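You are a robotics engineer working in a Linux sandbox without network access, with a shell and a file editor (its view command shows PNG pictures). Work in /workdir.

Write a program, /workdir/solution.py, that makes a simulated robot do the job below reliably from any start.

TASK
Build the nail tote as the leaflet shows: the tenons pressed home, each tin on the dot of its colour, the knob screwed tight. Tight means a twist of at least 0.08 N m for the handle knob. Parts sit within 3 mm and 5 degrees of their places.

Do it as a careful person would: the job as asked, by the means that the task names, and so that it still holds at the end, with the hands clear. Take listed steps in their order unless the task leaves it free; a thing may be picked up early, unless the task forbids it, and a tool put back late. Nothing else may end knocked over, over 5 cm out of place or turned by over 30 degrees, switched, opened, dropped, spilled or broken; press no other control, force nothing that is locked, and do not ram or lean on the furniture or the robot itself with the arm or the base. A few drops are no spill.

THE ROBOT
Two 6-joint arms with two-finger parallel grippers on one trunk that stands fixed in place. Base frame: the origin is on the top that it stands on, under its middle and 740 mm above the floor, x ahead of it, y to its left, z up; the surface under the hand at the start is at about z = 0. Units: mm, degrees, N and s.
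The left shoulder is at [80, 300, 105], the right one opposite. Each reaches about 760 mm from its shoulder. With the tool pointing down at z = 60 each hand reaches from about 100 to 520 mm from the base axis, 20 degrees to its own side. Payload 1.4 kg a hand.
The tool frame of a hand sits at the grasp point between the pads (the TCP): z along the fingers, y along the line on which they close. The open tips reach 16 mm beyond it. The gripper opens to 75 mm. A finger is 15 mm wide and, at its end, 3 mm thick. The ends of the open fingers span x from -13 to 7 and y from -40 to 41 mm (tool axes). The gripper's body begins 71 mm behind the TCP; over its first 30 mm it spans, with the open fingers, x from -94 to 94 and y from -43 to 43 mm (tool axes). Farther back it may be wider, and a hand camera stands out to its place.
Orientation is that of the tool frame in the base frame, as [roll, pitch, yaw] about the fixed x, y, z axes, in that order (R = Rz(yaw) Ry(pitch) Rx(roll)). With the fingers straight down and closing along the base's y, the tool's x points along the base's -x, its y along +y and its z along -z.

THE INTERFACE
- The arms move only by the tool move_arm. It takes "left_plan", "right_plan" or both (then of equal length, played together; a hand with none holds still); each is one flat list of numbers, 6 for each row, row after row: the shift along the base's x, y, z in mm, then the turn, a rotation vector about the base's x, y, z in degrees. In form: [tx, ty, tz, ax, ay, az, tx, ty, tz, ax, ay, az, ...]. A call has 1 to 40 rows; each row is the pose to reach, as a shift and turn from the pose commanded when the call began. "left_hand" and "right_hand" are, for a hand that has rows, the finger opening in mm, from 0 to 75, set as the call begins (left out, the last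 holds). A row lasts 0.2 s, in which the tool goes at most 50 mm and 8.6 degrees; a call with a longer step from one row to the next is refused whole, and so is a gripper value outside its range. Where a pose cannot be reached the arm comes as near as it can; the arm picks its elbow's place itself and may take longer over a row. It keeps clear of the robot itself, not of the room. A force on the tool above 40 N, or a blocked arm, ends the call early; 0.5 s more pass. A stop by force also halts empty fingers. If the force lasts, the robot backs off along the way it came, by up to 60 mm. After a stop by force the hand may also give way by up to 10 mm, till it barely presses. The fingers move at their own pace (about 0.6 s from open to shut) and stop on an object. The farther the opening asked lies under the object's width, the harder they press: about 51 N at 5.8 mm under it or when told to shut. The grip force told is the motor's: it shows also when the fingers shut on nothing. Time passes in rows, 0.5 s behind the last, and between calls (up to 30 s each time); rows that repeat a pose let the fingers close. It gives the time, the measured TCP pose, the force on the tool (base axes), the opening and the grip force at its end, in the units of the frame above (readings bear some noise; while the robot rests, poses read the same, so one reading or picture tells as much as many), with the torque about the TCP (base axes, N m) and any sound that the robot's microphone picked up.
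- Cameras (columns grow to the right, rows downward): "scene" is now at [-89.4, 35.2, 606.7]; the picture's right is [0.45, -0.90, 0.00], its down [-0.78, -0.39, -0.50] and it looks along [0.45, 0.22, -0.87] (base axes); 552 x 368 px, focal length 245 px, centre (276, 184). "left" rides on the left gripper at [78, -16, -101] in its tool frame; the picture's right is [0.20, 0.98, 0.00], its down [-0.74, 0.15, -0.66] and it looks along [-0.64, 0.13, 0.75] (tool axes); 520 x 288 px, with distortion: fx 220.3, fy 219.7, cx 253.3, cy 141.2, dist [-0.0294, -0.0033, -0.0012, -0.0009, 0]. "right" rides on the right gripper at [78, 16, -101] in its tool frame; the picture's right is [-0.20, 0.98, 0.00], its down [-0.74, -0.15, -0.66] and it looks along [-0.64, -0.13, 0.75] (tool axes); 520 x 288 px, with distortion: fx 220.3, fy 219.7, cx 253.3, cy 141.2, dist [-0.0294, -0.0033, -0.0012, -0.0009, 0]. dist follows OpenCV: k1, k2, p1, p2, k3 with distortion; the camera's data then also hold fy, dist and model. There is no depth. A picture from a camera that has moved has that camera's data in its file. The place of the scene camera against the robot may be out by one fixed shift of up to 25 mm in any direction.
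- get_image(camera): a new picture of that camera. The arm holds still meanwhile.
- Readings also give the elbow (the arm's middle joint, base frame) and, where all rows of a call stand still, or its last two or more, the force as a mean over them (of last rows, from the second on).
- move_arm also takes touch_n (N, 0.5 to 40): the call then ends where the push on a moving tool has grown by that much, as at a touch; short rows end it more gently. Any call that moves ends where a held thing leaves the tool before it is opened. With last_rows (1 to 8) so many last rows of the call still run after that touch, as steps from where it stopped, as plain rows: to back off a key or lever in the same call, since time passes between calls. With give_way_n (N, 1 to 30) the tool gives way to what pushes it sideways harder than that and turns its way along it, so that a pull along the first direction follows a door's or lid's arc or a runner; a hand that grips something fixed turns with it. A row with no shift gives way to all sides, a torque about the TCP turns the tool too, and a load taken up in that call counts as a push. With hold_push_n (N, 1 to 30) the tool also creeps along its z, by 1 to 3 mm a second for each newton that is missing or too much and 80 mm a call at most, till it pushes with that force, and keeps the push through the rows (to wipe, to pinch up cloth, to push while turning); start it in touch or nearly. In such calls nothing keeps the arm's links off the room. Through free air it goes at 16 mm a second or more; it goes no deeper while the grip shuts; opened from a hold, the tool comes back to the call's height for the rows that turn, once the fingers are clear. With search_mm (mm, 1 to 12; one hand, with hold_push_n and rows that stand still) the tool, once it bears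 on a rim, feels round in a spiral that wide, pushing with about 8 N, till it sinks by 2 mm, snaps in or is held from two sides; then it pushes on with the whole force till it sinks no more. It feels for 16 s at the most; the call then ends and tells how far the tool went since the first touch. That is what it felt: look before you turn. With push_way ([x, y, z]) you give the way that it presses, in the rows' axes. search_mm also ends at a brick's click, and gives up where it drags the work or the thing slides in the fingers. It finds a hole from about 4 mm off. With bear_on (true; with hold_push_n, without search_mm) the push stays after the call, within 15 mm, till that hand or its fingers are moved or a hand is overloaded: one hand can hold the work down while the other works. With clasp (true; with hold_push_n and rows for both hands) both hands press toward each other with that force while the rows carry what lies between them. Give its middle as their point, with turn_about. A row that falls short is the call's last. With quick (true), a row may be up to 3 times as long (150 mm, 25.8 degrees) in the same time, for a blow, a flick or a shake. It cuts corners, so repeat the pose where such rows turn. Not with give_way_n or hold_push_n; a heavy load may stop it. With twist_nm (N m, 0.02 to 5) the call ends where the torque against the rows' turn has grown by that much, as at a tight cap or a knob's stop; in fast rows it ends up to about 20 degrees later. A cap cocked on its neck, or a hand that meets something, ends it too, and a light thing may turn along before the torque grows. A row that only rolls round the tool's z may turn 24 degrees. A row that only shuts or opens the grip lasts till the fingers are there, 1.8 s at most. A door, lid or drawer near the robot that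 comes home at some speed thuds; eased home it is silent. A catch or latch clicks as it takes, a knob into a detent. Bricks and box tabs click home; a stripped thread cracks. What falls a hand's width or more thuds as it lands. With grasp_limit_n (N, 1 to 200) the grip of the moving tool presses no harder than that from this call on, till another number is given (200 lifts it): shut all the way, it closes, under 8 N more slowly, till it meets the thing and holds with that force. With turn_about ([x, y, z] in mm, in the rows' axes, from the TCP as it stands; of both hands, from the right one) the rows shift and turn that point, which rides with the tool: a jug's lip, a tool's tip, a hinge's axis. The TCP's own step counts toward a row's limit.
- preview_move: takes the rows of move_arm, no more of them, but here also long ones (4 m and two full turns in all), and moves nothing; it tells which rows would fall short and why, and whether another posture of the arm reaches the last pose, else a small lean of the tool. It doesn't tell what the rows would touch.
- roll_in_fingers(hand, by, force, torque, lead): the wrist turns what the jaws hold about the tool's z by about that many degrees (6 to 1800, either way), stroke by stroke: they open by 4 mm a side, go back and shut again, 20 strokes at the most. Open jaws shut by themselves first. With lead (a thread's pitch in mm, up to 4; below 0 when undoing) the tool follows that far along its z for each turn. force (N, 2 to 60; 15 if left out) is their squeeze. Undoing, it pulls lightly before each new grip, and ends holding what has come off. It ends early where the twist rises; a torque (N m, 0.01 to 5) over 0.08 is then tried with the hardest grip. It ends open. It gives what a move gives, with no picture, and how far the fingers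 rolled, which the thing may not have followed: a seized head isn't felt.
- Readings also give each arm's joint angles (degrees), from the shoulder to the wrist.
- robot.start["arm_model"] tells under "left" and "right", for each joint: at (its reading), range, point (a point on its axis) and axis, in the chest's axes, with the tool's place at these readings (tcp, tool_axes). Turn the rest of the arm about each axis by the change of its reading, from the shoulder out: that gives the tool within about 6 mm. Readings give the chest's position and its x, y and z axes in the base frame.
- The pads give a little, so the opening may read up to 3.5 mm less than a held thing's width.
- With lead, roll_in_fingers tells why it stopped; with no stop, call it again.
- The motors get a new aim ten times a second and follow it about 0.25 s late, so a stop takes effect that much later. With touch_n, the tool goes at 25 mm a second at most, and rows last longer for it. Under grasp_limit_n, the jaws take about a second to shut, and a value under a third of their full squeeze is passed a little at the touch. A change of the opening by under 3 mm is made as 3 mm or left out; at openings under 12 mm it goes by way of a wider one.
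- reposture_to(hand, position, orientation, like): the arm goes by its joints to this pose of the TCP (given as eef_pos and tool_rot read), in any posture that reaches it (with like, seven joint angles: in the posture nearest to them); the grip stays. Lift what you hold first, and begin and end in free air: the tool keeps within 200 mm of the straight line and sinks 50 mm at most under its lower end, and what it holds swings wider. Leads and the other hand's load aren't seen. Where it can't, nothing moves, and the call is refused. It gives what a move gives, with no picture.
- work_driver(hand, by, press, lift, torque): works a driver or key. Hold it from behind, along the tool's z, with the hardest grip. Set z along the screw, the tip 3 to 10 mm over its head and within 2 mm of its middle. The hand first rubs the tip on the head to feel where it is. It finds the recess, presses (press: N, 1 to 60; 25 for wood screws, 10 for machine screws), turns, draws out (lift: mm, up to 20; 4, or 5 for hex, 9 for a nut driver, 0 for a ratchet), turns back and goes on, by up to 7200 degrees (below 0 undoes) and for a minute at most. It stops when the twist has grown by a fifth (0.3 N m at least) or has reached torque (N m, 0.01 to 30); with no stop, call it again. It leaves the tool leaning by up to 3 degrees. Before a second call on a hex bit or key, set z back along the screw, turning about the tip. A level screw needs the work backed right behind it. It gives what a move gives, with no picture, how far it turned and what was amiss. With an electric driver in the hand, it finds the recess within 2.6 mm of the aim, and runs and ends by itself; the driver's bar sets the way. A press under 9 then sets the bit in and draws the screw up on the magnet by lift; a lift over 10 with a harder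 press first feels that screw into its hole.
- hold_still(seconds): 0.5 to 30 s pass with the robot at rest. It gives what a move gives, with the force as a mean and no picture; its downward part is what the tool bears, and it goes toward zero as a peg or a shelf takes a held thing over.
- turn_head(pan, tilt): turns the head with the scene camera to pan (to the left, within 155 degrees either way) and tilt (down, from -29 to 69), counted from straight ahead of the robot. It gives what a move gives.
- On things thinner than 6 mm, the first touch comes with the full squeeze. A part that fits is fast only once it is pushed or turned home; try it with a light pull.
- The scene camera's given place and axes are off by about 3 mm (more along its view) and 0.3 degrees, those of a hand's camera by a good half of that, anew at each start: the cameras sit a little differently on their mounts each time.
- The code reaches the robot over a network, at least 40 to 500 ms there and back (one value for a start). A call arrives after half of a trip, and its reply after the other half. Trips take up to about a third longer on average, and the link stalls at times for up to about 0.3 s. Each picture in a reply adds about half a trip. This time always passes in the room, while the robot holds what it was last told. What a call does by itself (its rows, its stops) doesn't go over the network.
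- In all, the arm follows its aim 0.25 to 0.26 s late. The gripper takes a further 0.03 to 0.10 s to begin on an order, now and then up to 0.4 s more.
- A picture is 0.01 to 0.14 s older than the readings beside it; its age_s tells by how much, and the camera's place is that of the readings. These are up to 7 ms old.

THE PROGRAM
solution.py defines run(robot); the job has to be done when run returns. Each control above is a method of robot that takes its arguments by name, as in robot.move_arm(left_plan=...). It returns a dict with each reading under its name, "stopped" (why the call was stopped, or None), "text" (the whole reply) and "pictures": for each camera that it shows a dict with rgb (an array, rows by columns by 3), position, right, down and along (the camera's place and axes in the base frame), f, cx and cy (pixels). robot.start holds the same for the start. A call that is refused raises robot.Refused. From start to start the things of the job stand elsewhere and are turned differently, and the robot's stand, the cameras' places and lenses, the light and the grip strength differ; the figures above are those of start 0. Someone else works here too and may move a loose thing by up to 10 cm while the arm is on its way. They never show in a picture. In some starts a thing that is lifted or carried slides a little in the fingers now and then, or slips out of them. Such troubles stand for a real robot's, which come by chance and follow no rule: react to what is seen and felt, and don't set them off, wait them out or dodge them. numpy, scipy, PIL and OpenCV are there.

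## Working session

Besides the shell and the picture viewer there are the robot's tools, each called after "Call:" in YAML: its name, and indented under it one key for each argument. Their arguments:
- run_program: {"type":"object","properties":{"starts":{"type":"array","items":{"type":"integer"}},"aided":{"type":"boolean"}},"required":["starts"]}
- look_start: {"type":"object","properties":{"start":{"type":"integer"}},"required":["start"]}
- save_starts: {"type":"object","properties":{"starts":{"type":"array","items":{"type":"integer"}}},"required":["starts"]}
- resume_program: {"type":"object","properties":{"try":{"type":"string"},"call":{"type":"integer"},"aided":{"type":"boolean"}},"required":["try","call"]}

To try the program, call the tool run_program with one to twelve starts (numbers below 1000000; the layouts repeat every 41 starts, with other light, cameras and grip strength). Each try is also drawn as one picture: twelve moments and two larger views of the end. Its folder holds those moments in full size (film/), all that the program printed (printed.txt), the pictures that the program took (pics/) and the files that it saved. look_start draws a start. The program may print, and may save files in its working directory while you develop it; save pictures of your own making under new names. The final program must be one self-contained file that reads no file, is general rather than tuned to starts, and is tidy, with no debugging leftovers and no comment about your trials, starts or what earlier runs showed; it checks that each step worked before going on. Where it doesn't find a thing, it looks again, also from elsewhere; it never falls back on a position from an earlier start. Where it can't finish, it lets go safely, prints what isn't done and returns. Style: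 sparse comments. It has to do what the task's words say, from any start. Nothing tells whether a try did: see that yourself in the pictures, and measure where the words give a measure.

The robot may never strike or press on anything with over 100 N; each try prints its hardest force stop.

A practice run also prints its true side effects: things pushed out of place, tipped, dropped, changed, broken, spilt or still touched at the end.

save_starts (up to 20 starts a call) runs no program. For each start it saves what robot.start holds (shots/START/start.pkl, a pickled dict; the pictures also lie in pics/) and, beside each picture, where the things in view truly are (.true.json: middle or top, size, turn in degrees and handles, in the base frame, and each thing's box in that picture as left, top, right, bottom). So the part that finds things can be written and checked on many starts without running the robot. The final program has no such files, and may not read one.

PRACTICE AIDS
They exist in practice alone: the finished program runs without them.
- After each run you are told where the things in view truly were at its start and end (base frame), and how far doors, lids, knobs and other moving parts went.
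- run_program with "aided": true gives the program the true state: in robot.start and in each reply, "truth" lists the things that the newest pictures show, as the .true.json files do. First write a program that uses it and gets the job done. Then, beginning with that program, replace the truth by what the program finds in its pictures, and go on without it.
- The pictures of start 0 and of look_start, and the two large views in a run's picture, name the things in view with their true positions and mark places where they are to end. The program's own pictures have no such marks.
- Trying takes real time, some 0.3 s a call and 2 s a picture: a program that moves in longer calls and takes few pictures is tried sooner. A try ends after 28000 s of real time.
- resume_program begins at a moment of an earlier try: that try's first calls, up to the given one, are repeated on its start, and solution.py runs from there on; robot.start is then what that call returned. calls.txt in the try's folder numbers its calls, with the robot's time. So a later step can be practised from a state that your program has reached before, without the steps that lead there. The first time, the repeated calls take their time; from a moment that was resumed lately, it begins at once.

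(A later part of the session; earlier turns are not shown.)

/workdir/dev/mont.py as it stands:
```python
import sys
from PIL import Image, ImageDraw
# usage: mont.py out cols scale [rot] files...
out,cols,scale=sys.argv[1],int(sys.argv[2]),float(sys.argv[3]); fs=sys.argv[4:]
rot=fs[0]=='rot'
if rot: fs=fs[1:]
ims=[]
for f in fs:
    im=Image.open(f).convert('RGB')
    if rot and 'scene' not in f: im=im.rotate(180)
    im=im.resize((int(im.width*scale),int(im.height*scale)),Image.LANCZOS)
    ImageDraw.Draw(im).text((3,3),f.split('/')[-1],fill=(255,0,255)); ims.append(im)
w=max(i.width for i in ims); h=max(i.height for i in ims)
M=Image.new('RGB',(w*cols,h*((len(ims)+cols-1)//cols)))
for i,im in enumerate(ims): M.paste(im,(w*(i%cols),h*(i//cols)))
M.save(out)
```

Call:
run_program:
  starts: [189,66,230,148]

```text
start 189: the program ran to its end; ended at 96 s after 97 calls; force stops 0; side effects: nt knob is still touched; picture: runs/059_start189/film.png
truly, at the start (base frame, mm): tote floor middle [310.0, 270.0, 7.0], turned -90.0 degrees; long divider middle [435.0, 240.0, 24.0], turned -90.0 degrees; tote side middle [475.0, 240.0, 24.0], turned -90.0 degrees; tote side middle [515.0, 240.0, 24.0], turned -90.0 degrees; red nail tin middle [466.0, 75.0, 29.0], turned -117.0 degrees; yellow nail tin middle [160.0, 348.0, 29.0], turned -38.0 degrees; blue nail tin middle [272.0, 68.0, 29.0], turned -162.0 degrees; white nail tin middle [359.0, 75.0, 29.0], turned -41.0 degrees; black nail tin middle [351.0, -89.0, 29.0], turned 75.0 degrees; orange nail tin middle [142.0, 153.0, 29.0], turned -140.0 degrees; handle rod middle [459.0, 490.0, 22.0], turned 0.0 degrees; cross divider middle [310.0, 447.0, 30.0], turned -90.0 degrees; cross divider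 middle [310.0, 489.0, 30.0], turned -90.0 degrees; tote end middle [310.0, 531.0, 87.0], turned -90.0 degrees; tote end middle [310.0, 573.0, 87.0], turned -90.0 degrees; handle knob middle [38.0, 172.0, 11.0], turned 54.0 degrees
truly, at the end (base frame, mm): tote floor middle [310.0, 270.0, 7.0], turned -90.0 degrees; long divider middle [435.0, 240.0, 24.0], turned -90.0 degrees; tote side middle [475.0, 240.0, 24.0], turned -90.0 degrees; tote side middle [515.0, 240.0, 24.0], turned -90.0 degrees; red nail tin middle [466.0, 75.0, 29.0], turned -117.0 degrees; yellow nail tin middle [160.0, 348.0, 29.0], turned -38.0 degrees; blue nail tin middle [272.0, 68.0, 29.0], turned -162.0 degrees; white nail tin middle [359.0, 75.0, 29.0], turned -41.0 degrees; black nail tin middle [351.0, -89.0, 29.0], turned 75.0 degrees; orange nail tin middle [142.0, 153.0, 29.0], turned -140.0 degrees; handle rod middle [459.0, 490.0, 22.0], turned 0.0 degrees; cross divider middle [310.0, 447.0, 30.0], turned -90.0 degrees; cross divider middle [310.0, 489.0, 30.0], turned -90.0 degrees; tote end middle [310.0, 531.0, 87.0], turned -90.0 degrees; tote end middle [310.0, 573.0, 87.0], turned -90.0 degrees; handle knob middle [240.0, -151.0, 69.0], turned 59.0 degrees
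>> base [-14.1  11.8  -0.3] [13.6  6.   0.5] knob [ 43.4 179.1] ease 4.6
>> handy [ 245.2 -142.7] ease 23.1
>> DONE 96.2

start 66: the program ran to its end; ended at 94 s after 94 calls; force stops 0; side effects: nt knob is still touched; picture: runs/059_start66/film.png
truly, at the start (base frame, mm): tote floor middle [310.0, 270.0, 7.0], turned -90.0 degrees; long divider middle [435.0, 240.0, 24.0], turned -90.0 degrees; tote side middle [475.0, 240.0, 24.0], turned -90.0 degrees; tote side middle [515.0, 240.0, 24.0], turned -90.0 degrees; red nail tin middle [466.0, 75.0, 29.0], turned -117.0 degrees; yellow nail tin middle [160.0, 348.0, 29.0], turned -38.0 degrees; blue nail tin middle [272.0, 68.0, 29.0], turned -162.0 degrees; white nail tin middle [359.0, 75.0, 29.0], turned -41.0 degrees; black nail tin middle [351.0, -89.0, 29.0], turned 75.0 degrees; orange nail tin middle [142.0, 153.0, 29.0], turned -140.0 degrees; handle rod middle [459.0, 490.0, 22.0], turned 0.0 degrees; cross divider middle [310.0, 447.0, 30.0], turned -90.0 degrees; cross divider middle [310.0, 489.0, 30.0], turned -90.0 degrees; tote end middle [310.0, 531.0, 87.0], turned -90.0 degrees; tote end middle [308.0, 573.0, 87.0], turned -90.0 degrees; handle knob middle [38.0, 172.0, 11.0], turned 54.0 degrees
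truly, at the end (base frame, mm): tote floor middle [310.0, 270.0, 7.0], turned -90.0 degrees; long divider middle [435.0, 240.0, 24.0], turned -90.0 degrees; tote side middle [475.0, 240.0, 24.0], turned -90.0 degrees; tote side middle [515.0, 240.0, 24.0], turned -90.0 degrees; red nail tin middle [466.0, 75.0, 29.0], turned -117.0 degrees; yellow nail tin middle [160.0, 348.0, 29.0], turned -38.0 degrees; blue nail tin middle [272.0, 68.0, 29.0], turned -162.0 degrees; white nail tin middle [359.0, 75.0, 29.0], turned -41.0 degrees; black nail tin middle [351.0, -89.0, 29.0], turned 75.0 degrees; orange nail tin middle [142.0, 153.0, 29.0], turned -140.0 degrees; handle rod middle [459.0, 490.0, 22.0], turned 0.0 degrees; cross divider middle [310.0, 447.0, 30.0], turned -90.0 degrees; cross divider middle [310.0, 489.0, 30.0], turned -90.0 degrees; tote end middle [310.0, 531.0, 87.0], turned -90.0 degrees; tote end middle [308.0, 573.0, 87.0], turned -90.0 degrees; handle knob middle [248.0, -152.0, 69.0], turned 38.0 degrees
>> base [-24.2  -3.5  -0.3] [ 0.8 -9.9 -0.2] knob [ 32.1 163.3] ease 5.0
>> handy [ 241.2 -161.1] ease 22.7
>> DONE 94.4

start 230: the program ran to its end; ended at 508 s after 224 calls; force stops 0; side effects: nt knob is still touched; picture: runs/059_start230/film.png
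truly, at the start (base frame, mm): tote floor middle [310.0, 270.0, 7.0], turned -90.0 degrees; long divider middle [435.0, 240.0, 24.0], turned -90.0 degrees; tote side middle [475.0, 240.0, 24.0], turned -90.0 degrees; tote side middle [515.0, 240.0, 24.0], turned -90.0 degrees; red nail tin middle [466.0, 75.0, 29.0], turned -117.0 degrees; yellow nail tin middle [160.0, 348.0, 29.0], turned -38.0 degrees; blue nail tin middle [272.0, 68.0, 29.0], turned -162.0 degrees; white nail tin middle [359.0, 75.0, 29.0], turned -41.0 degrees; black nail tin middle [351.0, -89.0, 29.0], turned 75.0 degrees; orange nail tin middle [142.0, 153.0, 29.0], turned -140.0 degrees; handle rod middle [459.0, 490.0, 22.0], turned 0.0 degrees; cross divider middle [310.0, 447.0, 30.0], turned -90.0 degrees; cross divider middle [310.0, 489.0, 30.0], turned -90.0 degrees; tote end middle [310.0, 531.0, 87.0], turned -90.0 degrees; tote end middle [310.0, 573.0, 87.0], turned -90.0 degrees; handle knob middle [38.0, 172.0, 11.0], turned 54.0 degrees
truly, at the end (base frame, mm): tote floor middle [310.0, 270.0, 7.0], turned -90.0 degrees; long divider middle [435.0, 240.0, 24.0], turned -90.0 degrees; tote side middle [475.0, 240.0, 24.0], turned -90.0 degrees; tote side middle [515.0, 240.0, 24.0], turned -90.0 degrees; red nail tin middle [466.0, 75.0, 29.0], turned -117.0 degrees; yellow nail tin middle [160.0, 348.0, 29.0], turned -38.0 degrees; blue nail tin middle [272.0, 68.0, 29.0], turned -162.0 degrees; white nail tin middle [300.0, 25.0, 29.0], turned -43.0 degrees; black nail tin middle [351.0, -89.0, 29.0], turned 75.0 degrees; orange nail tin middle [142.0, 153.0, 29.0], turned -140.0 degrees; handle rod middle [459.0, 490.0, 22.0], turned 0.0 degrees; cross divider middle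 [310.0, 447.0, 30.0], turned -90.0 degrees; cross divider middle [310.0, 489.0, 30.0], turned -90.0 degrees; tote end middle [310.0, 531.0, 87.0], turned -90.0 degrees; tote end middle [310.0, 573.0, 87.0], turned -90.0 degrees; handle knob middle [256.0, -154.0, 72.0], turned 37.0 degrees
>> base [-33.1  -0.1  -0.7] [-9.2 -6.6  0.2] knob [ 20.4 165.8] ease 5.1
  TROUBLE the right arm would meet the robot 25 [('step', 2962), ('mak
>> LOST white None t 74.0 [341.   68.5  -0.   -0.    0.    0. ]
>> found white [282.6  18.2  29. ] tilt 0 t 429
  TROUBLE the right arm would meet the robot 49 [('step', 2962), ('mak
>> handy [ 238.9 -161.4] ease 21.4
>> DONE 507.6

start 148: the program ran to its end; ended at 103 s after 92 calls; force stops 0; side effects: nt knob is still touched; picture: runs/059_start148/film.png
truly, at the start (base frame, mm): tote floor middle [310.0, 270.0, 7.0], turned -90.0 degrees; long divider middle [435.0, 240.0, 24.0], turned -90.0 degrees; tote side middle [475.0, 240.0, 24.0], turned -90.0 degrees; tote side middle [515.0, 240.0, 24.0], turned -90.0 degrees; red nail tin middle [466.0, 75.0, 29.0], turned -117.0 degrees; yellow nail tin middle [160.0, 348.0, 29.0], turned -38.0 degrees; blue nail tin middle [272.0, 68.0, 29.0], turned -162.0 degrees; white nail tin middle [359.0, 75.0, 29.0], turned -41.0 degrees; black nail tin middle [351.0, -89.0, 29.0], turned 75.0 degrees; orange nail tin middle [142.0, 153.0, 29.0], turned -140.0 degrees; handle rod middle [459.0, 490.0, 22.0], turned 0.0 degrees; cross divider middle [310.0, 447.0, 30.0], turned -90.0 degrees; cross divider middle [310.0, 489.0, 30.0], turned -90.0 degrees; tote end middle [310.0, 531.0, 87.0], turned -90.0 degrees; tote end middle [310.0, 573.0, 87.0], turned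 -90.0 degrees; handle knob middle [38.0, 172.0, 11.0], turned 54.0 degrees
truly, at the end (base frame, mm): tote floor middle [310.0, 270.0, 7.0], turned -90.0 degrees; long divider middle [435.0, 240.0, 24.0], turned -90.0 degrees; tote side middle [475.0, 240.0, 24.0], turned -90.0 degrees; tote side middle [515.0, 240.0, 24.0], turned -90.0 degrees; red nail tin middle [466.0, 75.0, 29.0], turned -117.0 degrees; yellow nail tin middle [160.0, 348.0, 29.0], turned -38.0 degrees; blue nail tin middle [272.0, 68.0, 29.0], turned -162.0 degrees; white nail tin middle [359.0, 75.0, 29.0], turned -41.0 degrees; black nail tin middle [351.0, -89.0, 29.0], turned 75.0 degrees; orange nail tin middle [142.0, 153.0, 29.0], turned -140.0 degrees; handle rod middle [459.0, 490.0, 22.0], turned 0.0 degrees; cross divider middle [310.0, 447.0, 30.0], turned -90.0 degrees; cross divider middle [310.0, 489.0, 30.0], turned -90.0 degrees; tote end middle [310.0, 531.0, 87.0], turned -90.0 degrees; tote end middle [310.0, 573.0, 87.0], turned -90.0 degrees; handle knob middle [249.0, -166.0, 70.0], turned 52.0 degrees
>> base [-24.   10.7  -1. ] [1.9 5.  0.5] knob [ 30.8 178.9] ease 5.1
>> handy [ 243.4 -161.6] ease 23.2
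>> DONE 102.7
```

```bash
cd /workdir; grep -v '^  grip' runs/059_start230/log.txt | cut -c1-200 | sed -n 24,80p; grep -h '!!' runs/059_start*/log.txt | cut -c1-200
```

```text
>> base [-33.1  -0.1  -0.7] [-9.2 -6.6  0.2] knob [ 20.4 165.8] ease 5.1
  roomiest 41 r-3/5 r-3/4 r0/5 r-3/4 r-3/4 r-3/3 r0/5 r3/4 r-3/3 r-3/4 r-3/4 r0/4 r-3/1 r3/3 r-3/4 r-3/3 r3/5 r-3/2 r0/3 r-3/5 r-3/2 r-3/2 r3/4 r-3/3 r-3/2 r-3/3 r0/3 l-3/1 r-3/1 r-3/3 r0/2 r-3/1 r-3/
  aside knob right 5.7 [ -2.9  -5.   19.1 -76.4 132.3  20.5] [ 240. -160.    0.    0.    0.  -30.]
  see 24 r floor 0.74 long 0.61 side1 0.35 side2 0.57 cross1 0.37 cross2 0.65 end1 0.38 end2 0.21 knob 0.58
  see 25 r floor 0.66 long 0.67 side1 0.32 side2 0.58 cross1 0.25 cross2 0.57 end1 0.24 end2 0.28 knob 0.56
  !! preview right hand would fall short: row 5 (row 5: the arm would meet the robot's body; short by 3.0 mm and 0.0 degrees; no clear posture reaches the last pose from here; it does with the tool tu
  retrace right 9
  TROUBLE the right arm would meet the robot 25 [('step', 2962), ('make_handy', 2153), ('move_aside', 2138), ('pick', 2050)]
  see 26 s floor 0.84 long 0.67 side1 0.50 side2 0.53 cross1 0.63 cross2 0.58 end1 0.60 end2 0.26 rod 0.41 tote 0.84
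>> LOST white None t 74.0 [341.   68.5  -0.   -0.    0.    0. ]
  see 27 s floor 0.84 long 0.68 side1 0.51 side2 0.54 cross1 0.63 cross2 0.58 end1 0.61 end2 0.25 rod 0.42 tote 0.84
  see 28 l floor 0.57 long 0.61 side1 0.54 side2 0.47 black 0.41 red 0.45 blue 0.27
  see 29 l 
  hunt white left 29 0.53 0 20.6 [296.2 -20.8  18.5 -53.7  77.9  53.7]
  see 30 r floor 0.75 long 0.70 side1 0.65 side2 0.44 cross1 0.68 cross2 0.69 end1 0.55 end2 0.54 black 0.58 orange 0.45 red 0.61 yellow 0.53 blue 0.53 tote 0.75
  see 31 r white 0.38
  hunt white right 31 0.55 0.38 28.9 [282.6  18.    0.5  -0.   -0.   62.6]
  see 32 l floor 0.55 long 0.62 side1 0.57 side2 0.23 rod 0.26 black 0.41 red 0.47 blue 0.51 tote 0.55
  see 33 l 
  hunt white left 33 0.55 0 0.2 [282.4  18.2   0.5  -0.   -0.   65.4]
  see 34 r floor 0.77 long 0.33 side1 0.63 side2 0.66 cross1 0.64 cross2 0.56 end1 0.67 end2 0.76 black 0.92 orange 0.61 red 0.60 yellow 0.63 blue 0.64 knob 0.74 tote 0.77
  see 35 r white 0.35
  hunt white right 35 0.55 0.35 0.3 [282.5  18.6   0.4  -0.   -0.   66.5]
  see 36 l black 0.42 red 0.42 blue 0.48
  see 37 l 
  hunt white left 37 0.52 0 0.4 [282.6  18.2   0.4  -0.   -0.   59.1]
  see 38 r floor 0.79 long 0.72 side1 0.62 side2 0.41 rod 0.42 black 0.60 red 0.63 blue 0.56 tote 0.79
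  see 39 r 
  hunt white right 39 0.53 0 0.7 [282.4  18.2   1.   -0.    0.  -92.6]
  see 40 l floor 0.88 long 0.67 side1 0.72 side2 0.32 black 0.50 red 0.46 blue 0.45
  see 41 l white 0.32
  hunt white left 41 0.48 0.32 0.8 [282.4  18.3   0.2  -0.   -0.   57.5]
  see 42 r floor 0.64 long 0.61 side1 0.60 side2 0.47 cross1 0.44 cross2 0.61 end1 0.53 end2 0.67 rod 0.35 black 0.53 orange 0.54 red 0.69 yellow 0.68 blue 0.57 tote 0.64
  see 43 r white 0.35
  hunt white right 43 0.48 0.35 0.2 [282.4  18.4   0.   -0.   -0.   69.2]
  see 44 l floor 0.61 long 0.44 side1 0.56 side2 0.31 cross1 0.58 cross2 0.62 end1 0.50 end2 0.15 rod 0.33 black 0.50 orange 0.39 red 0.47 yellow 0.24 blue 0.50 tote 0.61
  see 45 l white 0.33
  hunt white left 45 0.49 0.33 0.3 [282.6  18.2   0.   -0.   -0.   69.1]
  see 46 r floor 0.83 long 0.63 side1 0.70 side2 0.66 rod 0.33 orange 0.64 red 0.53 yellow 0.68 blue 0.70 tote 0.83
  see 47 r white 0.37
  hunt white right 47 0.49 0.37 0.3 [282.6  18.2   0.3  -0.   -0.   69.6]
>> found white [282.6  18.2  29. ] tilt 0 t 429
  roomiest 34 r-3/5 r-3/4 r-3/3 r-3/4 r-3/5 r-3/3 r0/4 r-3/4 r0/5 r0/4 r-3/2 r3/3 r-3/3 r3/5 r0/5 r-3/3 r3/4 r0/2 r-3/3 r-3/4 r0/3 r-3/1 r-3/1 r-3/1 r-3/2 r-3/1 r-3/2 r-3/2 r-3/2 r-3/1 r-3/5 r-3/3 r3/
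  aside knob right 3.4 [ -4.1  -4.1  19.1 -58.  140.   15.5] [ 240. -160.    0.    0.    0.  -15.]
  see 48 r floor 0.79 long 0.63 side1 0.40 side2 0.78 cross1 0.35 cross2 0.39 end1 0.66 rod 0.63 knob 0.66 tote 0.79
  see 49 r floor 0.65 long 0.52 side1 0.39 side2 0.63 cross1 0.32 cross2 0.45 end1 0.44 rod 0.60 knob 0.59
  !! preview right hand would fall short: row 3, 4, 5 (row 3: the arm would meet the robot's body; short by 5.0 mm and 0.0 degrees; no clear posture reaches the last pose from here; it does with the t
  retrace right 14
  TROUBLE the right arm would meet the robot 49 [('step', 2962), ('make_handy', 2153), ('move_aside', 2138), ('pick', 2050)]
  see 50 s floor 0.84 long 0.66 side1 0.50 side2 0.53 cross1 0.64 cross2 0.57 end1 0.59 end2 0.22 rod 0.41 tote 0.84
  roomiest 19 r-3/3 r-3/2 r-3/2 r-3/3 r-3/2 r3/2 r-3/4 r-3/2 r-3/2 r-3/1 r0/3 r-3/2 r0/1 r0/2 r-3/2 r0/1 r3/2 r-3/3 r-3/2
  aside knob right 2.1 [ -3.5  -4.6  19.1 -67.3 136.4  18. ] [ 240. -160.    0.    0.    0.  -15.]
  see 51 r floor 0.76 long 0.57 side1 0.43 side2 0.64 cross1 0.33 cross2 0.49 end1 0.53 knob 0.63
  see 52 r floor 0.71 long 0.70 side1 0.34 side2 0.73 cross1 0.31 cross2 0.52 end1 0.48 knob 0.58
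  pick knob right [  3.4   3.4 -21.9] [ 0.3  0.6 -0.2] [ 0.3  0.6 -0.2] 2.1
  see 53 r floor 0.71 long 0.53 side1 0.49 side2 0.32 cross1 0.56 cross2 0.64 end1 0.68 end2 0.57 rod 0.34 knob 0.60 tote 0.71
  put knob [-0.7 -2.   0.8 -0.4 -0.  -0.2]
  !! preview right hand would fall short: row 1, 2 (row 1: the arm would meet the robot's body; short by 18.0 mm and 4.0 degrees; no clear posture reaches the last pose from here)
  !! preview right hand would fall short: row 5 (row 5: the arm would meet the robot's body; short by 3.0 mm and 0.0 degrees; no clear posture reaches the last pose from here; it does with the tool tu
  !! preview right hand would fall short: row 3, 4, 5 (row 3: the arm would meet the robot's body; short by 5.0 mm and 0.0 degrees; no clear posture reaches the last pose from here; it does with the t
  !! preview right hand would fall short: row 1, 2 (row 1: the arm would meet the robot's body; short by 10.0 mm and 3.0 degrees; no clear posture reaches the last pose from here; it does with the too
```

```bash
cd /workdir/dev; cat src/g_find.py
```

```text
# ---------------------------------------------------------------- finding things

# Red, green and blue as shares of the bare table's, which takes out the light's colour and strength.
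PAINT = {"red": (1.12, 0.49, 0.57), "yellow": (1.33, 1.25, 0.52), "blue": (0.39, 0.67, 1.28),
         "orange": (1.31, 0.86, 0.54), "white": (1.39, 1.58, 1.98), "black": (0.37, 0.41, 0.54),
         "knob": (1.08, 0.52, 0.63), "side": (0.26, 0.42, 0.41), "end": (0.5, 0.45, 0.47), "slot": (0.5, 0.5, 0.5)}
BEECH, LABEL = (1.12, 1.08, 1.05), (1.3, 1.5, 1.85)
LIGHTS = ((1, 1, 1), (0.8, 0.76, 0.7), (0.62, 0.56, 0.48))


def paint_of(name):
    return PAINT.get(name.split()[0], None if name == "floor" else BEECH) or (1.15, 1.15, 1.15)


def shade(ratio):
    return np.log(ratio) @ np.array([[0.14, 1, 0.5], [0.14, -1, 0.5], [0.14, 0, -1]], np.float32)


class Survey:
    """A picture spread out on level planes over the table, as if seen from straight above."""

    STEP = 2.5
    GRID = np.stack(np.meshgrid(np.arange(-120, 720, STEP), np.arange(-480, 520, STEP), indexing="ij"), -1)

    def __init__(self, world, view):
        self.world, self.view, self.eye = world, view, world.eye(view)
        self.bare = 1.0
        colours, seen = self.level(0)
        seen &= (abs(self.GRID - [250, -30]) < [330, 330]).all(-1)
        if view.camera not in world.tone:
            world.tone[view.camera] = np.median(colours[seen], 0)
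        tone = world.tone[view.camera]
        seen &= norm(shade(colours / tone)) < 0.22
        self.bare = np.median(colours[seen], 0) if seen.sum() > 50 else tone

    def level(self, height):
        P = apply(inv(self.eye), np.dstack([self.GRID, np.full(self.GRID.shape[:2], height)]))
        uv = self.view.pixel(P)
        seen = (self.view.sample(self.view.free, uv) > 0) & (P[..., 2] > 30) & (norm(P) < 4 * (self.eye[2, 3] - height))
        return (self.view.sample(self.view.rgb, uv).astype(np.float32) + 8) / self.bare, seen

    @staticmethod
    def likeness(colours, name):
        """From 0 to 1: how like a paint each colour is, with or without gloss on it."""
        paints = [shade(PAINT[name] + gloss * np.array(PAINT["white"])) for gloss in (0, 0.07, 0.15, 0.24)]
        return np.exp(-np.min([np.square(shade(colours) - paint).sum(-1) for paint in paints], 0) / 0.07)

    def stencil(self, size, yaw, *patches):
        """A square of the plane with these outlines, turned by yaw, filled with their values."""
        n = int(size / 2 / self.STEP)
        image = np.zeros((2 * n + 1, 2 * n + 1, np.size(patches[0][1])), np.float32)
        for loop, value in patches:
            corners = (loop @ Rz(yaw)[:2, :2].T / self.STEP + n)[:, ::-1]
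            cv2.fillPoly(image, [np.round(corners * 16).astype(np.int32)], np.atleast_1d(value).tolist(), shift=4)
        return image

    def best(self, scores, yaws, height):
        k, *cell = np.unravel_index(np.argmax(scores), np.shape(scores))
        return pose(Rz(yaws[k]), [*self.GRID[tuple(cell)], height]), scores[k][tuple(cell)]

    def floor(self):
        """The best place for the floor's pattern of dots and slots, and how well it matches."""
        colours, seen = self.level(FLOOR_TOP)
        image = (shade(colours) * seen[..., None]).astype(np.float32)
        image = (image - cv2.GaussianBlur(image, (0, 0), 6)) * seen[..., None]
        marks = [(circle(11, *at), shade(PAINT[name])) for name, at in DOTS.items()]
        marks += [(slot, shade(PAINT["slot"])) for slot in SLOTS]
        yaws, scores = np.arange(-180, 180, 5), []
        for yaw in yaws:
            inside = self.stencil(260, yaw, (rectangle(225, 120), 1))
            pattern = cv2.GaussianBlur(self.stencil(260, yaw, *marks), (0, 0), 1.2)
            pattern = (pattern - cv2.GaussianBlur(pattern, (0, 0), 6)) * inside
            match = sum(cv2.filter2D(image[..., k], -1, pattern[..., k]) for k in range(3))
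            energy = cv2.filter2D(np.square(image).sum(-1), -1, inside)
            scores.append(match / np.sqrt((np.maximum(energy, 0) + 5) * np.square(pattern).sum()))
        return self.best(scores, yaws, FLOOR_TOP)

    def racks(self):
        """The best place for the two green sides in their rack, and how well it matches."""
        colours, seen = self.level(44)
        green = (self.likeness(colours, "side") * seen).astype(np.float32)
        yaws, scores = np.arange(-20, 21, 4), []
        for yaw in yaws:
            pattern = self.stencil(340, yaw, (rectangle(110, 270, 46), -1), (rectangle(76, 230, 46), 1))
            scores.append(cv2.filter2D(green, -1, pattern) / (pattern > 0).sum())
        return self.best(scores, yaws, 0)

    def hidden(self, name):
        top = apply(self.world.where(name), [[0, 0, SHAPES[self.world.kind[name]].box[1, 2]]])
        return any(solid.hides(apply(inv(T), self.eye[:3, 3]), apply(inv(T), top))[0] for _, solid, T in self.world.solids())

    def shows(self, name):
        """Whether the top of a tin or of the knob has its colour where it is thought to be."""
        radius, height = (9, 16) if name == "knob" else (15, TIN_HEIGHT)
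        top = np.c_[np.r_[circle(radius, n=12), circle(radius / 2, n=6)], np.full(18, height)]
        uv = self.view.pixel(apply(inv(self.eye) @ self.world.where(name), top))
        uv = uv[self.view.sample(self.view.free, uv) > 0]
        return len(uv) < 4 or self.likeness((self.view.sample(self.view.rgb, uv) + 8.0) / self.bare, name).mean() > 0.25

    def round_thing(self, name):
        """The best place for a tin's lid or the knob: a disc of its colour, in the open, with an edge all round."""
        radius, height = (14, 12) if name == "knob" else (TIN_RADIUS, TIN_HEIGHT)
        colours, seen = self.level(height)
        seen &= norm(self.GRID - self.eye[:2, 3]) < 1.8 * (self.eye[2, 3] - height)
        disc = self.stencil(60, 0, (circle(radius - 5), 1))
        score = cv2.filter2D((self.likeness(colours, name) * seen).astype(np.float32), -1, disc / disc.sum())
        rim = []
        for way in circle(1, n=16):
            inner, outer = (np.roll(shade(colours), tuple(-np.round(way * r / self.STEP).astype(int)), (0, 1))
                            for r in (radius - 5, radius + 4))
            rim.append(np.minimum(norm(inner - outer) / 0.25, 1))
        score *= np.mean(rim, 0) ** 2
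        solids = [(solid, inv(T)) for other, solid, T in self.world.solids() if other != name]
        while score.max() > 0.1:
            T, match = self.best([score], [0], 0)
            top = T[None, :3, 3] + [0, 0, height]
            if not any(solid.hides(apply(back, self.eye[:3, 3]), apply(back, top))[0]
                       or solid.distance(apply(back, top * [1, 1, 0.5]))[0] < radius - 8 for solid, back in solids):
                return T, match
            score[norm(self.GRID - T[:2, 3]) < 10] = 0
        return np.eye(4), 0.0


class Ground:
    """What a fallen thing can come to rest on, as distances on a grid. It may sink into slots and into the cradle."""

    STEP, LOW, SIZE = 3.0, np.array([-120, -480, -9.0]), np.array([280, 360, 64])
    SLOTTED = Prism(rectangle(235.5, 149.5), -FLOOR_TOP, 0, holes=SLOTS)

    def __init__(self, solids):
        heights = np.float32(self.LOW[2] + self.STEP * np.arange(self.SIZE[2]))
        self.any, self.firm = np.tile(heights, (2, *self.SIZE[:2], 1))
        for name, solid, T in solids:
            corners = apply(T, solid.corners)
            part = tuple(slice(a, b + 1) for a, b in zip(self.cell(corners.min(0) - 10), self.cell(corners.max(0) + 10)))
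            P = apply(inv(T), self.LOW + self.STEP * np.moveaxis(np.mgrid[part], 0, -1))
            distance = (self.SLOTTED if name == "floor" else solid).distance(P)
            for field in (self.any,) if name == "cradle" else (self.any, self.firm):
                field[part] = np.minimum(field[part], distance)
        self.top = np.where(self.any < 2, heights - self.any.clip(-3), 0).max(2)

    def cell(self, P):
        return tuple(np.clip((P[..., k] - self.LOW[k]) / self.STEP + 0.5, 0, self.SIZE[k] - 1).astype(int) for k in range(P.shape[-1]))

    def lower(self, shape, R, xy):
        """The poses with these turns, their middles at xy, that just touch what is under them."""
        P = (shape.bulk - shape.core.mean(0)) @ back_turn(R)
        heights = (self.top[self.cell(P[..., :2] + xy[:, None])] - P[..., 2]).max(1)
        return pose(R, np.c_[xy, heights] - R @ shape.core.mean(0))

    def oddness(self, shape, poses):
        """For each pose: how deep it sinks into other things, and how far its middle lies beside its supports."""
        core, rim = (P @ back_turn(poses[:, :3, :3]) + poses[:, None, :3, 3] for P in (shape.core, shape.bulk))
        sunk = np.maximum(-shape.distance(shape.core) - self.firm[self.cell(core)] - 2.5, 0)
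        reach = (rim - core.mean(1, keepdims=True))[..., :2] @ circle(1, n=8).T
        reach -= 8 * np.maximum(self.any[self.cell(rim)] - 3, 0)[..., None]
        return np.sqrt(np.square(sunk).mean(1)), np.maximum(-reach.max(1).min(1) - 3, 0)


class Search:
    """Tries many poses of one thing against some pictures, by its edges and its paint."""

    def __init__(self, world, name):
        self.world, self.name, self.kind, self.views = world, name, world.kind[name], []
        self.shape = shape = SHAPES[self.kind]
        self.random, self.normals = np.random.default_rng(int(world.P.trace() * 1000)), np.r_[shape.n1, shape.n2]
        self.label = (self.kind == "tin") & (abs(shape.skin[:, 2] - 22.25) < 12.25) & (norm(shape.skin[:, :2]) > 19)
        self.usual = [np.sum(weights) / 100 for weights in self.weights(300 * unit(self.random.normal(size=(100, 3))))]

    def add(self, view, backdrop=None):
        """Keeps a picture without what other things explain, and how like the paint and the label each pixel is."""
        known = [name for name in self.world.kind if name != self.name]
        view.colours = (view.rgb + np.float32(8)) / Survey(self.world, view).bare
        colours = shade(view.colours)

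        def like(paint):
            tints = shade(np.array([np.multiply(paint, light) + gloss for light in LIGHTS for gloss in (0, 0.13)]))
            return np.exp(-np.square(colours[:, :, None] - tints).sum(-1).min(-1) / 0.05)

        paints = np.dstack([like(paint_of(self.name)), like(LABEL)])
        back, coloured, edged = inv(self.world.eye(view)), copy.deepcopy(view), copy.deepcopy(view)
        for name, solid, T in self.world.solids() + OWN_FEET:
            if name in ("board", "robot", "other kit") or name in known and paint_of(name) == paint_of(self.name):
                coloured.mask(apply(back @ T, solid.corners))
        solids = [(name, solid, back @ T) for name, solid, T in self.world.solids() if name != self.name]
        for _, solid, T in [entry for entry in solids if entry[0] in (*known, "rails", "plate")]:
            for uv in view.pixel(Outline(view, solid, T, [entry[1:] for entry in solids]).points):
                cv2.circle(edged.free, np.round(uv).astype(int).tolist(), 2, 0, -1)
        edged.slopes = {}
        paints = (paints / (paints + like((1, 1, 1))[..., None] + 0.1) - 0.3) * coloured.free[..., None]
        if backdrop:
            paints += 0.8 * self.change(view, *backdrop)[..., None]
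        self.views.append((edged, back, paints.astype(np.float32)))

    def change(self, view, old, places):
        """Above 0 where a picture differs from an earlier one for no known reason, below 0 where it is the same."""
        step = cv2.GaussianBlur(np.log((view.rgb + 8.0) / (old.rgb + 8.0)), (0, 0), 0.8)
        step = np.minimum(norm(step - np.median(step, (0, 1))) / 0.25, 1) - 0.5
        own, others, back = copy.deepcopy(view), copy.deepcopy(view), inv(self.world.eye(view))
        own.mask(apply(places[self.name], self.shape.points))
        for name, before in places.items():
            ends = [apply(T, SHAPES[self.world.kind[name]].points) for T in (before, back @ self.world.where(name))]
            if name != self.name and norm(ends[1] - ends[0]).max() > 10:
                for P in ends:
                    others.mask(P)
        return np.minimum(step, others.free) * own.free * old.free

    def weights(self, eyes):
        """How much each edge point and each point of the skin shows to these eyes."""
        facing = (eyes @ self.normals.T - (self.shape.skin * self.normals).sum(1)) / norm(eyes)[:, None]
        front1, front2 = np.split(facing > 0, 2, 1)
        return (front1 != front2) + 0.4 * (front1 & front2 & (self.shape.kind > 0)), facing * (facing > 0.15)

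    def score(self, poses, blur, count):
        shape, total, seen = self.shape, 0.075, 0.5
        for view, back, paints in self.views:
            T = back @ poses
            middles = view.pixel(T[:, :3, :3] @ shape.corners.mean(0) + T[:, :3, 3])
            seen += np.maximum(((middles > 0) & (middles < [view.width, view.height])).all(1), 0.3)

            def pixels(P):
                return view.pixel(np.einsum("nab,nb->na", T[k, :3, :3], P) + T[k, :3, 3])

            for weights, usual, edges in zip(self.weights(inv(T)[:, :3, 3]), self.usual, (True, False)):
                share = min(count / usual / (1 if edges else 4), 1)
                k, i = np.nonzero((weights > 0) & (np.arange(weights.shape[1]) * 0.618034 % 1 < share))
                if edges:
                    uv = pixels(shape.points[i])
                    along = pixels(shape.points[i] + shape.way[i]) - uv
                    value = view.edginess(uv, unit(along)[:, ::-1] * [-1, 1], blur) * (1 + blur / 2) - 0.1
                    value *= np.minimum(norm(along) * T[k, 2, 3].clip(30, 900) / view.focal[0], 1.3)
                else:
                    value = view.sample(paints, pixels(shape.skin[i]))[np.arange(len(i)), self.label[i] * 1]
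                total += np.bincount(k, weights[k, i] * value, len(T)) / share / usual
        return total / seen

    def best(self, poses, jitter, cost, sizes):
        """Improves the most promising of these poses by ever smaller random steps."""
        for size in sizes:
            scores = np.concatenate([self.score(chunk, 1.0 + round(2 * size), 120 - 70 * size) - cost(chunk)
                                     for chunk in np.array_split(poses, len(poses) // 1000 + 1)])
            best, kept = (poses[scores.argmax()], scores.max()), []
            corners = poses[:, :3] @ np.c_[self.shape.corners[[0, -1]], [1, 1]].T
            for _ in range(int(6 + 120 * size * size)):
                kept.append(scores.argmax())
                scores[abs(corners - corners[kept[-1]]).max((1, 2)) < 16 * size] = -9
            poses = np.r_[poses[kept], jitter(np.repeat(poses[kept], int(2000 + 5000 * size) // len(kept), 0), size)]
        return best

    def turns(self, sigma, n):
        a, b, c = self.random.normal(size=(3, n)) * np.array(sigma)[:, None]
        return Rz(c) @ Ry(b) @ Rx(a)

    def strew(self, near, n=50000):
        """Lets the thing fall in many ways round a place, and tip toward where it would come to rest."""
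        random, shape, rests = self.random, self.shape, np.array(RESTS[self.kind])
        self.ground = Ground([entry for entry in self.world.solids() + OWN_FEET if entry[0] != self.name])
        R = rests[random.integers(len(rests), size=n), :3, :3]
        R = Rz(random.uniform(0, 360, n)) @ np.where(random.random((n, 1, 1)) < 0.2, self.turns([60, 15, 0], n) @ R, R)
        xy = near[:2] + random.normal(size=(n, 2)) * random.choice([50, 110], (n, 1))
        poses = self.ground.lower(shape, R, xy)
        for size in (14, 14, 10, 10, 7, 7, 4, 4):
            tipped = self.ground.lower(shape, self.turns([size, size, 0], n) @ poses[:, :3, :3], xy)
            lower = (tipped - poses)[:, 2] @ [*shape.core.mean(0), 1] < 0
            poses[lower] = tipped[lower]
        self.near, self.strewn = near, poses

    def at_rest(self, seeds):
        """The best pose for a thing that has fallen; seeds are poses that are likely as well."""
        random, shape, middle = self.random, self.shape, self.shape.core.mean(0)

        def jitter(poses, size):
            n = len(poses)
            tilts = random.random((n, 1, 1)) < 0.5
            R = np.where(tilts, self.turns([10 * size] * 3, n), self.turns([0, 0, 10 * size], n)) @ poses[:, :3, :3]
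            P = poses[:, :3] @ [*middle, 1] + random.normal(size=(n, 3)) * 8 * size
            return np.where(random.random((n, 1, 1)) < 0.5, self.ground.lower(shape, R, P[:, :2]), pose(R, P - R @ middle))

        def slopes(poses):
            return np.degrees(np.arcsin(np.minimum(abs((poses @ shape.frame)[:, 2, 2]), 1)))

        def cost(poses):
            sunk, unsteady = self.ground.oddness(shape, poses)
            far = norm(poses[:, :2] @ [*middle, 1] - self.near[:2]) / 220
            slant = abs(slopes(poses)[:, None] - slopes(np.array(RESTS[self.kind]))).min(1)
            return np.tanh([sunk / 2, unsteady / 25, far * far, slant / 4]).T @ [0.25, 0.15, 0.2, 0.04]

        poses = np.r_[self.strewn, seeds, jitter(np.repeat(seeds, 300, 0), 0.7)]
        T, score = self.best(poses, jitter, cost, (1, 0.8, 0.6, 0.4, 0.3, 0.2, 0.15, 0.1))
        if self.name == "white":
            T = max((T, T @ RESTS["tin"][2]), key=lambda T: self.lettering(T) + 0.04 * T[2, 2])
        if self.name == "floor":
            T = max(T @ HALF_TURNS, key=self.dots)
        return T, score

    def dots(self, T):
        """How many of the floor's dots show their own colours."""
        return sum(Survey.likeness(view.sample(view.colours, view.pixel(apply(back @ T, [[*at, 0]]))).clip(0.01), name)[0]
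                   for view, back, _ in self.views for name, at in DOTS.items())

    def lettering(self, T):
        """How much dark print shows where a tin has its line of text; only that tells the white one's ends apart."""
        ring, found = np.array([[*at, z] for at in circle(TIN_RADIUS, n=60) for z in (20.5, 22, 23.5)]), [0.0]
        for view, back, _ in self.views:
            grey = view.rgb.mean(2).astype(np.float32) + 8
            dark = cv2.morphologyEx(grey, cv2.MORPH_BLACKHAT, np.ones((5, 5))) / grey
            facing = (unit(inv(back @ T)[:3, 3] - ring) * ring)[:, :2].sum(1) > 0.55 * TIN_RADIUS
            found += list(view.sample(dark * view.free, view.pixel(apply(back @ T, ring[facing]))))
        return np.mean(found)

    def in_hand(self):
        """The best pose for a thing that may have slid and turned between the pads."""
        tool, T = self.world.where(self.world.parent[self.name]), self.world.where(self.name)

        def jitter(poses, size):
            slide = self.random.normal(size=(len(poses), 3)) * [3, 0, 3] * size
            return tool @ pose(self.turns([0, 5 * size, 0], len(poses)), slide) @ inv(tool) @ poses

        def cost(poses):
            return 0.03 * np.tanh(norm(poses - T).sum(1) / 10)

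        return self.best(np.r_[[T], jitter(np.repeat([T], 4000, 0), 3)], jitter, cost, (0.7, 0.4, 0.2, 0.1))[0]
```

```bash
cd /workdir/dev; python3 mont.py /tmp/m.jpg 2 0.7 ../runs/059_start230/o029_l.jpg ../runs/059_start230/o033_l.jpg ../runs/059_start230/o035_r.jpg ../runs/059_start230/o039_r.jpg; cat src/d_world.py | sed -n 120,298p
```

```text
            moved = [k for k in seen if name in self.chain(k)]
            if moved:
                self.P = calm.copy()
                self.unsettle(name, 5.0)
                fits.append(EdgeFit(self, view, seen))
                fits[-1].score -= 5 + 0.04 * sum(seen[k].weight.sum() for k in moved)
        self.P = calm
        shares = self.accept(max(fits, key=lambda fit: fit.score), 0.3)
        tote = {name: seen[name].weight.sum() for name in self.family("floor") if name in seen}
        if sum(tote.values()) > 100:
            shares["tote"] = sum(shares.get(name, 0) * weight for name, weight in tote.items()) / sum(tote.values())
        return shares

    def family(self, name):
        """A thing and all that it carries."""
        return [other for other in self.kind if name in self.chain(other)]

    def weigh(self, name, poses, views):
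        """Tries other poses for a thing on some views and takes one that fits far better. Returns how far it went."""
        start, parent, best = self.where(name), self.parent[name], (-np.inf, None)
        for T in [start, *poses]:
            trial, score = copy.deepcopy(self), 10 * (T is start)
            trial.put(name, inv(self.where(parent)) @ T, np.zeros(6), parent)
            trial.unsettle(name, 3.0)
            for view in views:
                seen = trial.outlines(view, self.family(name))
                if seen:
                    fit = EdgeFit(trial, view, seen)
                    score += fit.score - 0.25 * fit.weight.sum()
                    trial.accept(fit, 0.3)
            best = max(best, (score, self if T is start else trial), key=lambda b: b[0])
        self.value, self.P = best[1].value, best[1].P
        return self.distance(name, start)

    def distance(self, name, T):
        """How far any corner of a thing is from where it would be at pose T."""
        corners = SHAPES[self.kind[name]].corners
        return norm(apply(T, corners) - apply(self.where(name), corners)).max()

    def pushes(self, view, name):
        """The few poses on the table, round a thing's own, at which its edges and those it carries match best."""
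        start, found = self.value[name], []
        steps = np.array([[x, y, 0] for x in range(-120, 121, 5) for y in range(-120, 121, 5)], float)
        for yaw in range(-70, 71, 5):
            self.value[name] = start @ pose(Rz(yaw))
            outlines = self.outlines(view, self.family(name)).values()
            if outlines:
                P, ahead, weight = (np.concatenate([getattr(o, k) for o in outlines]) for k in ("points", "ahead", "weight"))
                i = np.searchsorted(np.cumsum(weight), np.linspace(0, weight.sum() - 0.01, 300))
                normal = unit(view.pixel(ahead[i]) - view.pixel(P[i]))[:, ::-1] * [-1, 1]
                match = view.edginess(view.pixel(P[i] + (steps @ self.eye(view)[:3, :3])[:, None]), normal, 1.0).mean(1)
                found.append((match.max(), shift(*steps[match.argmax()]) @ self.value[name]))
        self.value[name] = start
        return [T for _, T in sorted(found, key=lambda f: -f[0])[:5]]

    def unsettle(self, name, size):
        """A held thing may slide between the pads, any other on the table."""
        if self.parent[name] in SIGN:
            self.doubt_in_hand(name, size * np.array([1, 0.03, 1, 0.08, 0.8, 0.08]))
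        elif self.upright(name):
            self.doubt(name, size * np.array([1, 1, 0, 0, 0, 0.5]))
        else:
            self.doubt(name, size * np.array([1, 1, 1, 0.4, 0.4, 0.4]))

    def upright(self, name):
        return self.where(name)[2, 2] > 0.995

    def lay(self, name, T, sigma):
        """Takes a thing to rest at about this pose. A round one gets its y axis level."""
        shape, rest = SHAPES[self.kind[name]], RESTS[self.kind[name]][0]
        if isinstance(shape, Lathe):
            axis = (T @ shape.frame)[:3, 2]
            T = pose(Rz(heading(axis)) @ Ry(heading(np.array([axis[2], norm(axis[:2])]))), T[:3, 3]) @ shape.back
        if T[2, 2] > 0.997 and abs(T[2, 3] - rest[2, 3]) < 3:
            self.put(name, pose(Rz(heading(T[:, 0])), [*T[:2, 3], 0]) @ rest, [sigma, sigma, 0.1, 0.1, 0.1, sigma / 2])
        else:
            self.put(name, T, [sigma] * 3 + [sigma / 2] * 3)

    def observe_fingers(self, view):
        """Finds how a hand's camera sits on its mount. The view must not be masked yet."""
        side = view.camera
        fingers = FingerOutline(self.opening[side], inv(self.eye(view)) @ self.where(side))
        return self.accept(EdgeFit(self, view, {side: fingers}), 0.4)

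    def accept(self, fit, least):
        if fit.cover < least:
            return {}
        for name, i in self.index.items():
            self.correct(name, fit.root[i] @ fit.z)
        P = fit.P - fit.root @ (np.eye(len(fit.z)) - np.linalg.inv(fit.H)) @ fit.root.T
        self.P = (P + P.T) / 2
        return fit.shares


class EdgeFit:
    """Moves the outlines of some things onto the edges of one picture, as far as the filter allows."""

    def __init__(self, world, view, seen):
        self.view, self.P = view, world.P
        own = ["head", "scene"] if view.camera == "scene" else world.chain(view.camera) + [view.camera + " camera"]
        A = np.vstack([world.slope(own + world.chain(k), lambda k=k: inv(world.eye(view)) @ world.where(k))
                       for k in seen])
        variance, axes = np.linalg.eigh(A @ world.P @ A.T)
        use = variance > 1e-7
        self.root = world.P @ A.T @ axes[:, use] / np.sqrt(variance[use])
        self.moves = (A @ self.root).reshape(len(seen), 6, -1)
        self.owner = np.concatenate([np.full(len(o.weight), k) for k, o in enumerate(seen.values())])
        self.points, self.ahead, self.weight = (np.concatenate([getattr(o, field) for o in seen.values()])
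                                                for field in ("points", "ahead", "weight"))
        starts, reach = self.guesses()
        self.score, self.z, match, self.H = max((self.descend(z, reach) for z in starts), key=lambda r: r[0])
        self.cover = np.average(match, weights=self.weight)
        self.shares = {name: np.average(match[self.owner == k], weights=self.weight[self.owner == k])
                       for k, name in enumerate(seen)}

    def project(self, z):
        """Pixels, edge normals and the pixels' slopes against z."""
        P, Q = self.points.copy(), self.ahead.copy()
        for k, move in enumerate(self.moves):
            i, T = self.owner == k, nudge(move @ z)
            P[i], Q[i] = apply(T, P[i]), apply(T, Q[i])
        uv = self.view.pixel(P)
        normal = unit(self.view.pixel(Q) - uv)[:, ::-1] * [-1, 1]
        D = np.stack([self.view.pixel(P + 0.1 * e) - uv for e in np.eye(3)], -1) / 0.1
        D = np.concatenate([D, np.radians(np.cross(P[:, None], D))], -1)
        return uv, normal, D @ self.moves[self.owner]

    def guesses(self):
        """Starting points: the best of a grid along the least certain directions, and how far off they may be."""
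        calm = np.zeros(self.root.shape[1])
        _, normal, D = self.project(calm)
        J = (D * normal[..., None]).sum(1)
        variance, axes = np.linalg.eigh(J.T @ (J * self.weight[:, None]) / self.weight.sum())
        size, axes = np.sqrt(np.maximum(variance[::-1], 1e-9)), axes[:, ::-1]
        wide = min(int((size > 1.2).sum()), 3)
        if not wide:
            return [calm], float(np.clip(3 * norm(size), 2, 5))
        step, rest = max(1.5, np.prod(6 * size[:wide] / 3500 ** (1 / wide)) ** (1 / wide)), norm(size[wide:])
        ticks = [np.arange(-np.ceil(3 * s / step), np.ceil(3 * s / step) + 1) * step / s for s in size[:wide]]
        grid = np.array(list(itertools.product(*ticks)))
        grid = grid[norm(grid) < 3.8]
        scores, found = self.scores(calm, grid @ axes[:, :wide].T, np.clip(round(max(step / 1.5, rest)), 1, 4)), []
        random = np.random.default_rng(0)
        for _ in range(30 if rest > 2 else 4):
            k = scores.argmax()
            score, z = scores[k], axes[:, :wide] @ grid[k]
            scores[norm((grid - grid[k]) * size[:wide]) < 2.2 * step] = -9
            for spread in (4, 3, 2, 1) if rest > 2 else ():
                steps = np.r_[[calm], random.normal(size=(400, len(size))) * spread / np.maximum(size, 4) @ axes.T]
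                near = self.scores(z, steps, min(spread, 3))
                score, z = near.max(), z + steps[near.argmax()]
            found.append((score, z))
        starts = [z for _, z in sorted(found, key=lambda f: -f[0])[:4]]
        return [calm] + starts, 5.0 if rest > 2 else float(np.clip(2 * max(step, rest) + 1, 3, 10))

    def scores(self, z, steps, blur):
        """Roughly how well the edges match after each of these steps from z."""
        i = np.unique(np.searchsorted(np.cumsum(self.weight), np.linspace(0, self.weight.sum() - 0.01, 300)))
        uv, normal, D = (values[i] for values in self.project(z))
        match = self.view.edginess(uv + np.einsum("nak,gk->gna", D, steps), normal, float(blur))
        return match.mean(1) - 0.002 * norm(z + steps) ** 2

    def descend(self, z, reach):
        for reach in [r for r in (reach, reach / 1.6, reach / 2.5) if r > 1.7] + [1.5, 1.2]:
            uv, normal, D = self.project(z)
            J = (D * normal[..., None]).sum(1)
            place, strength = self.view.edges(uv, normal, np.ceil(reach) + 1)
            strength *= self.view.sample(self.view.free, uv)[:, None]
            start, rows = z, np.arange(len(uv))
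            for _ in range(3):
                miss = place - (J @ (z - start))[:, None]
                match = strength / (1 + (miss / (0.6 * reach)) ** 2) ** 2
                k = match.argmax(1)
                w = match[rows, k] * self.weight * 2.5 / max(1.0, reach / 1.5) ** 2
                H = J.T @ (J * w[:, None]) + np.eye(len(z))
                z = z + np.linalg.solve(H, J.T @ (w * miss[rows, k]) - z)
        return match[rows, k] @ self.weight - 0.4 * z @ z, z, match[rows, k], H
```

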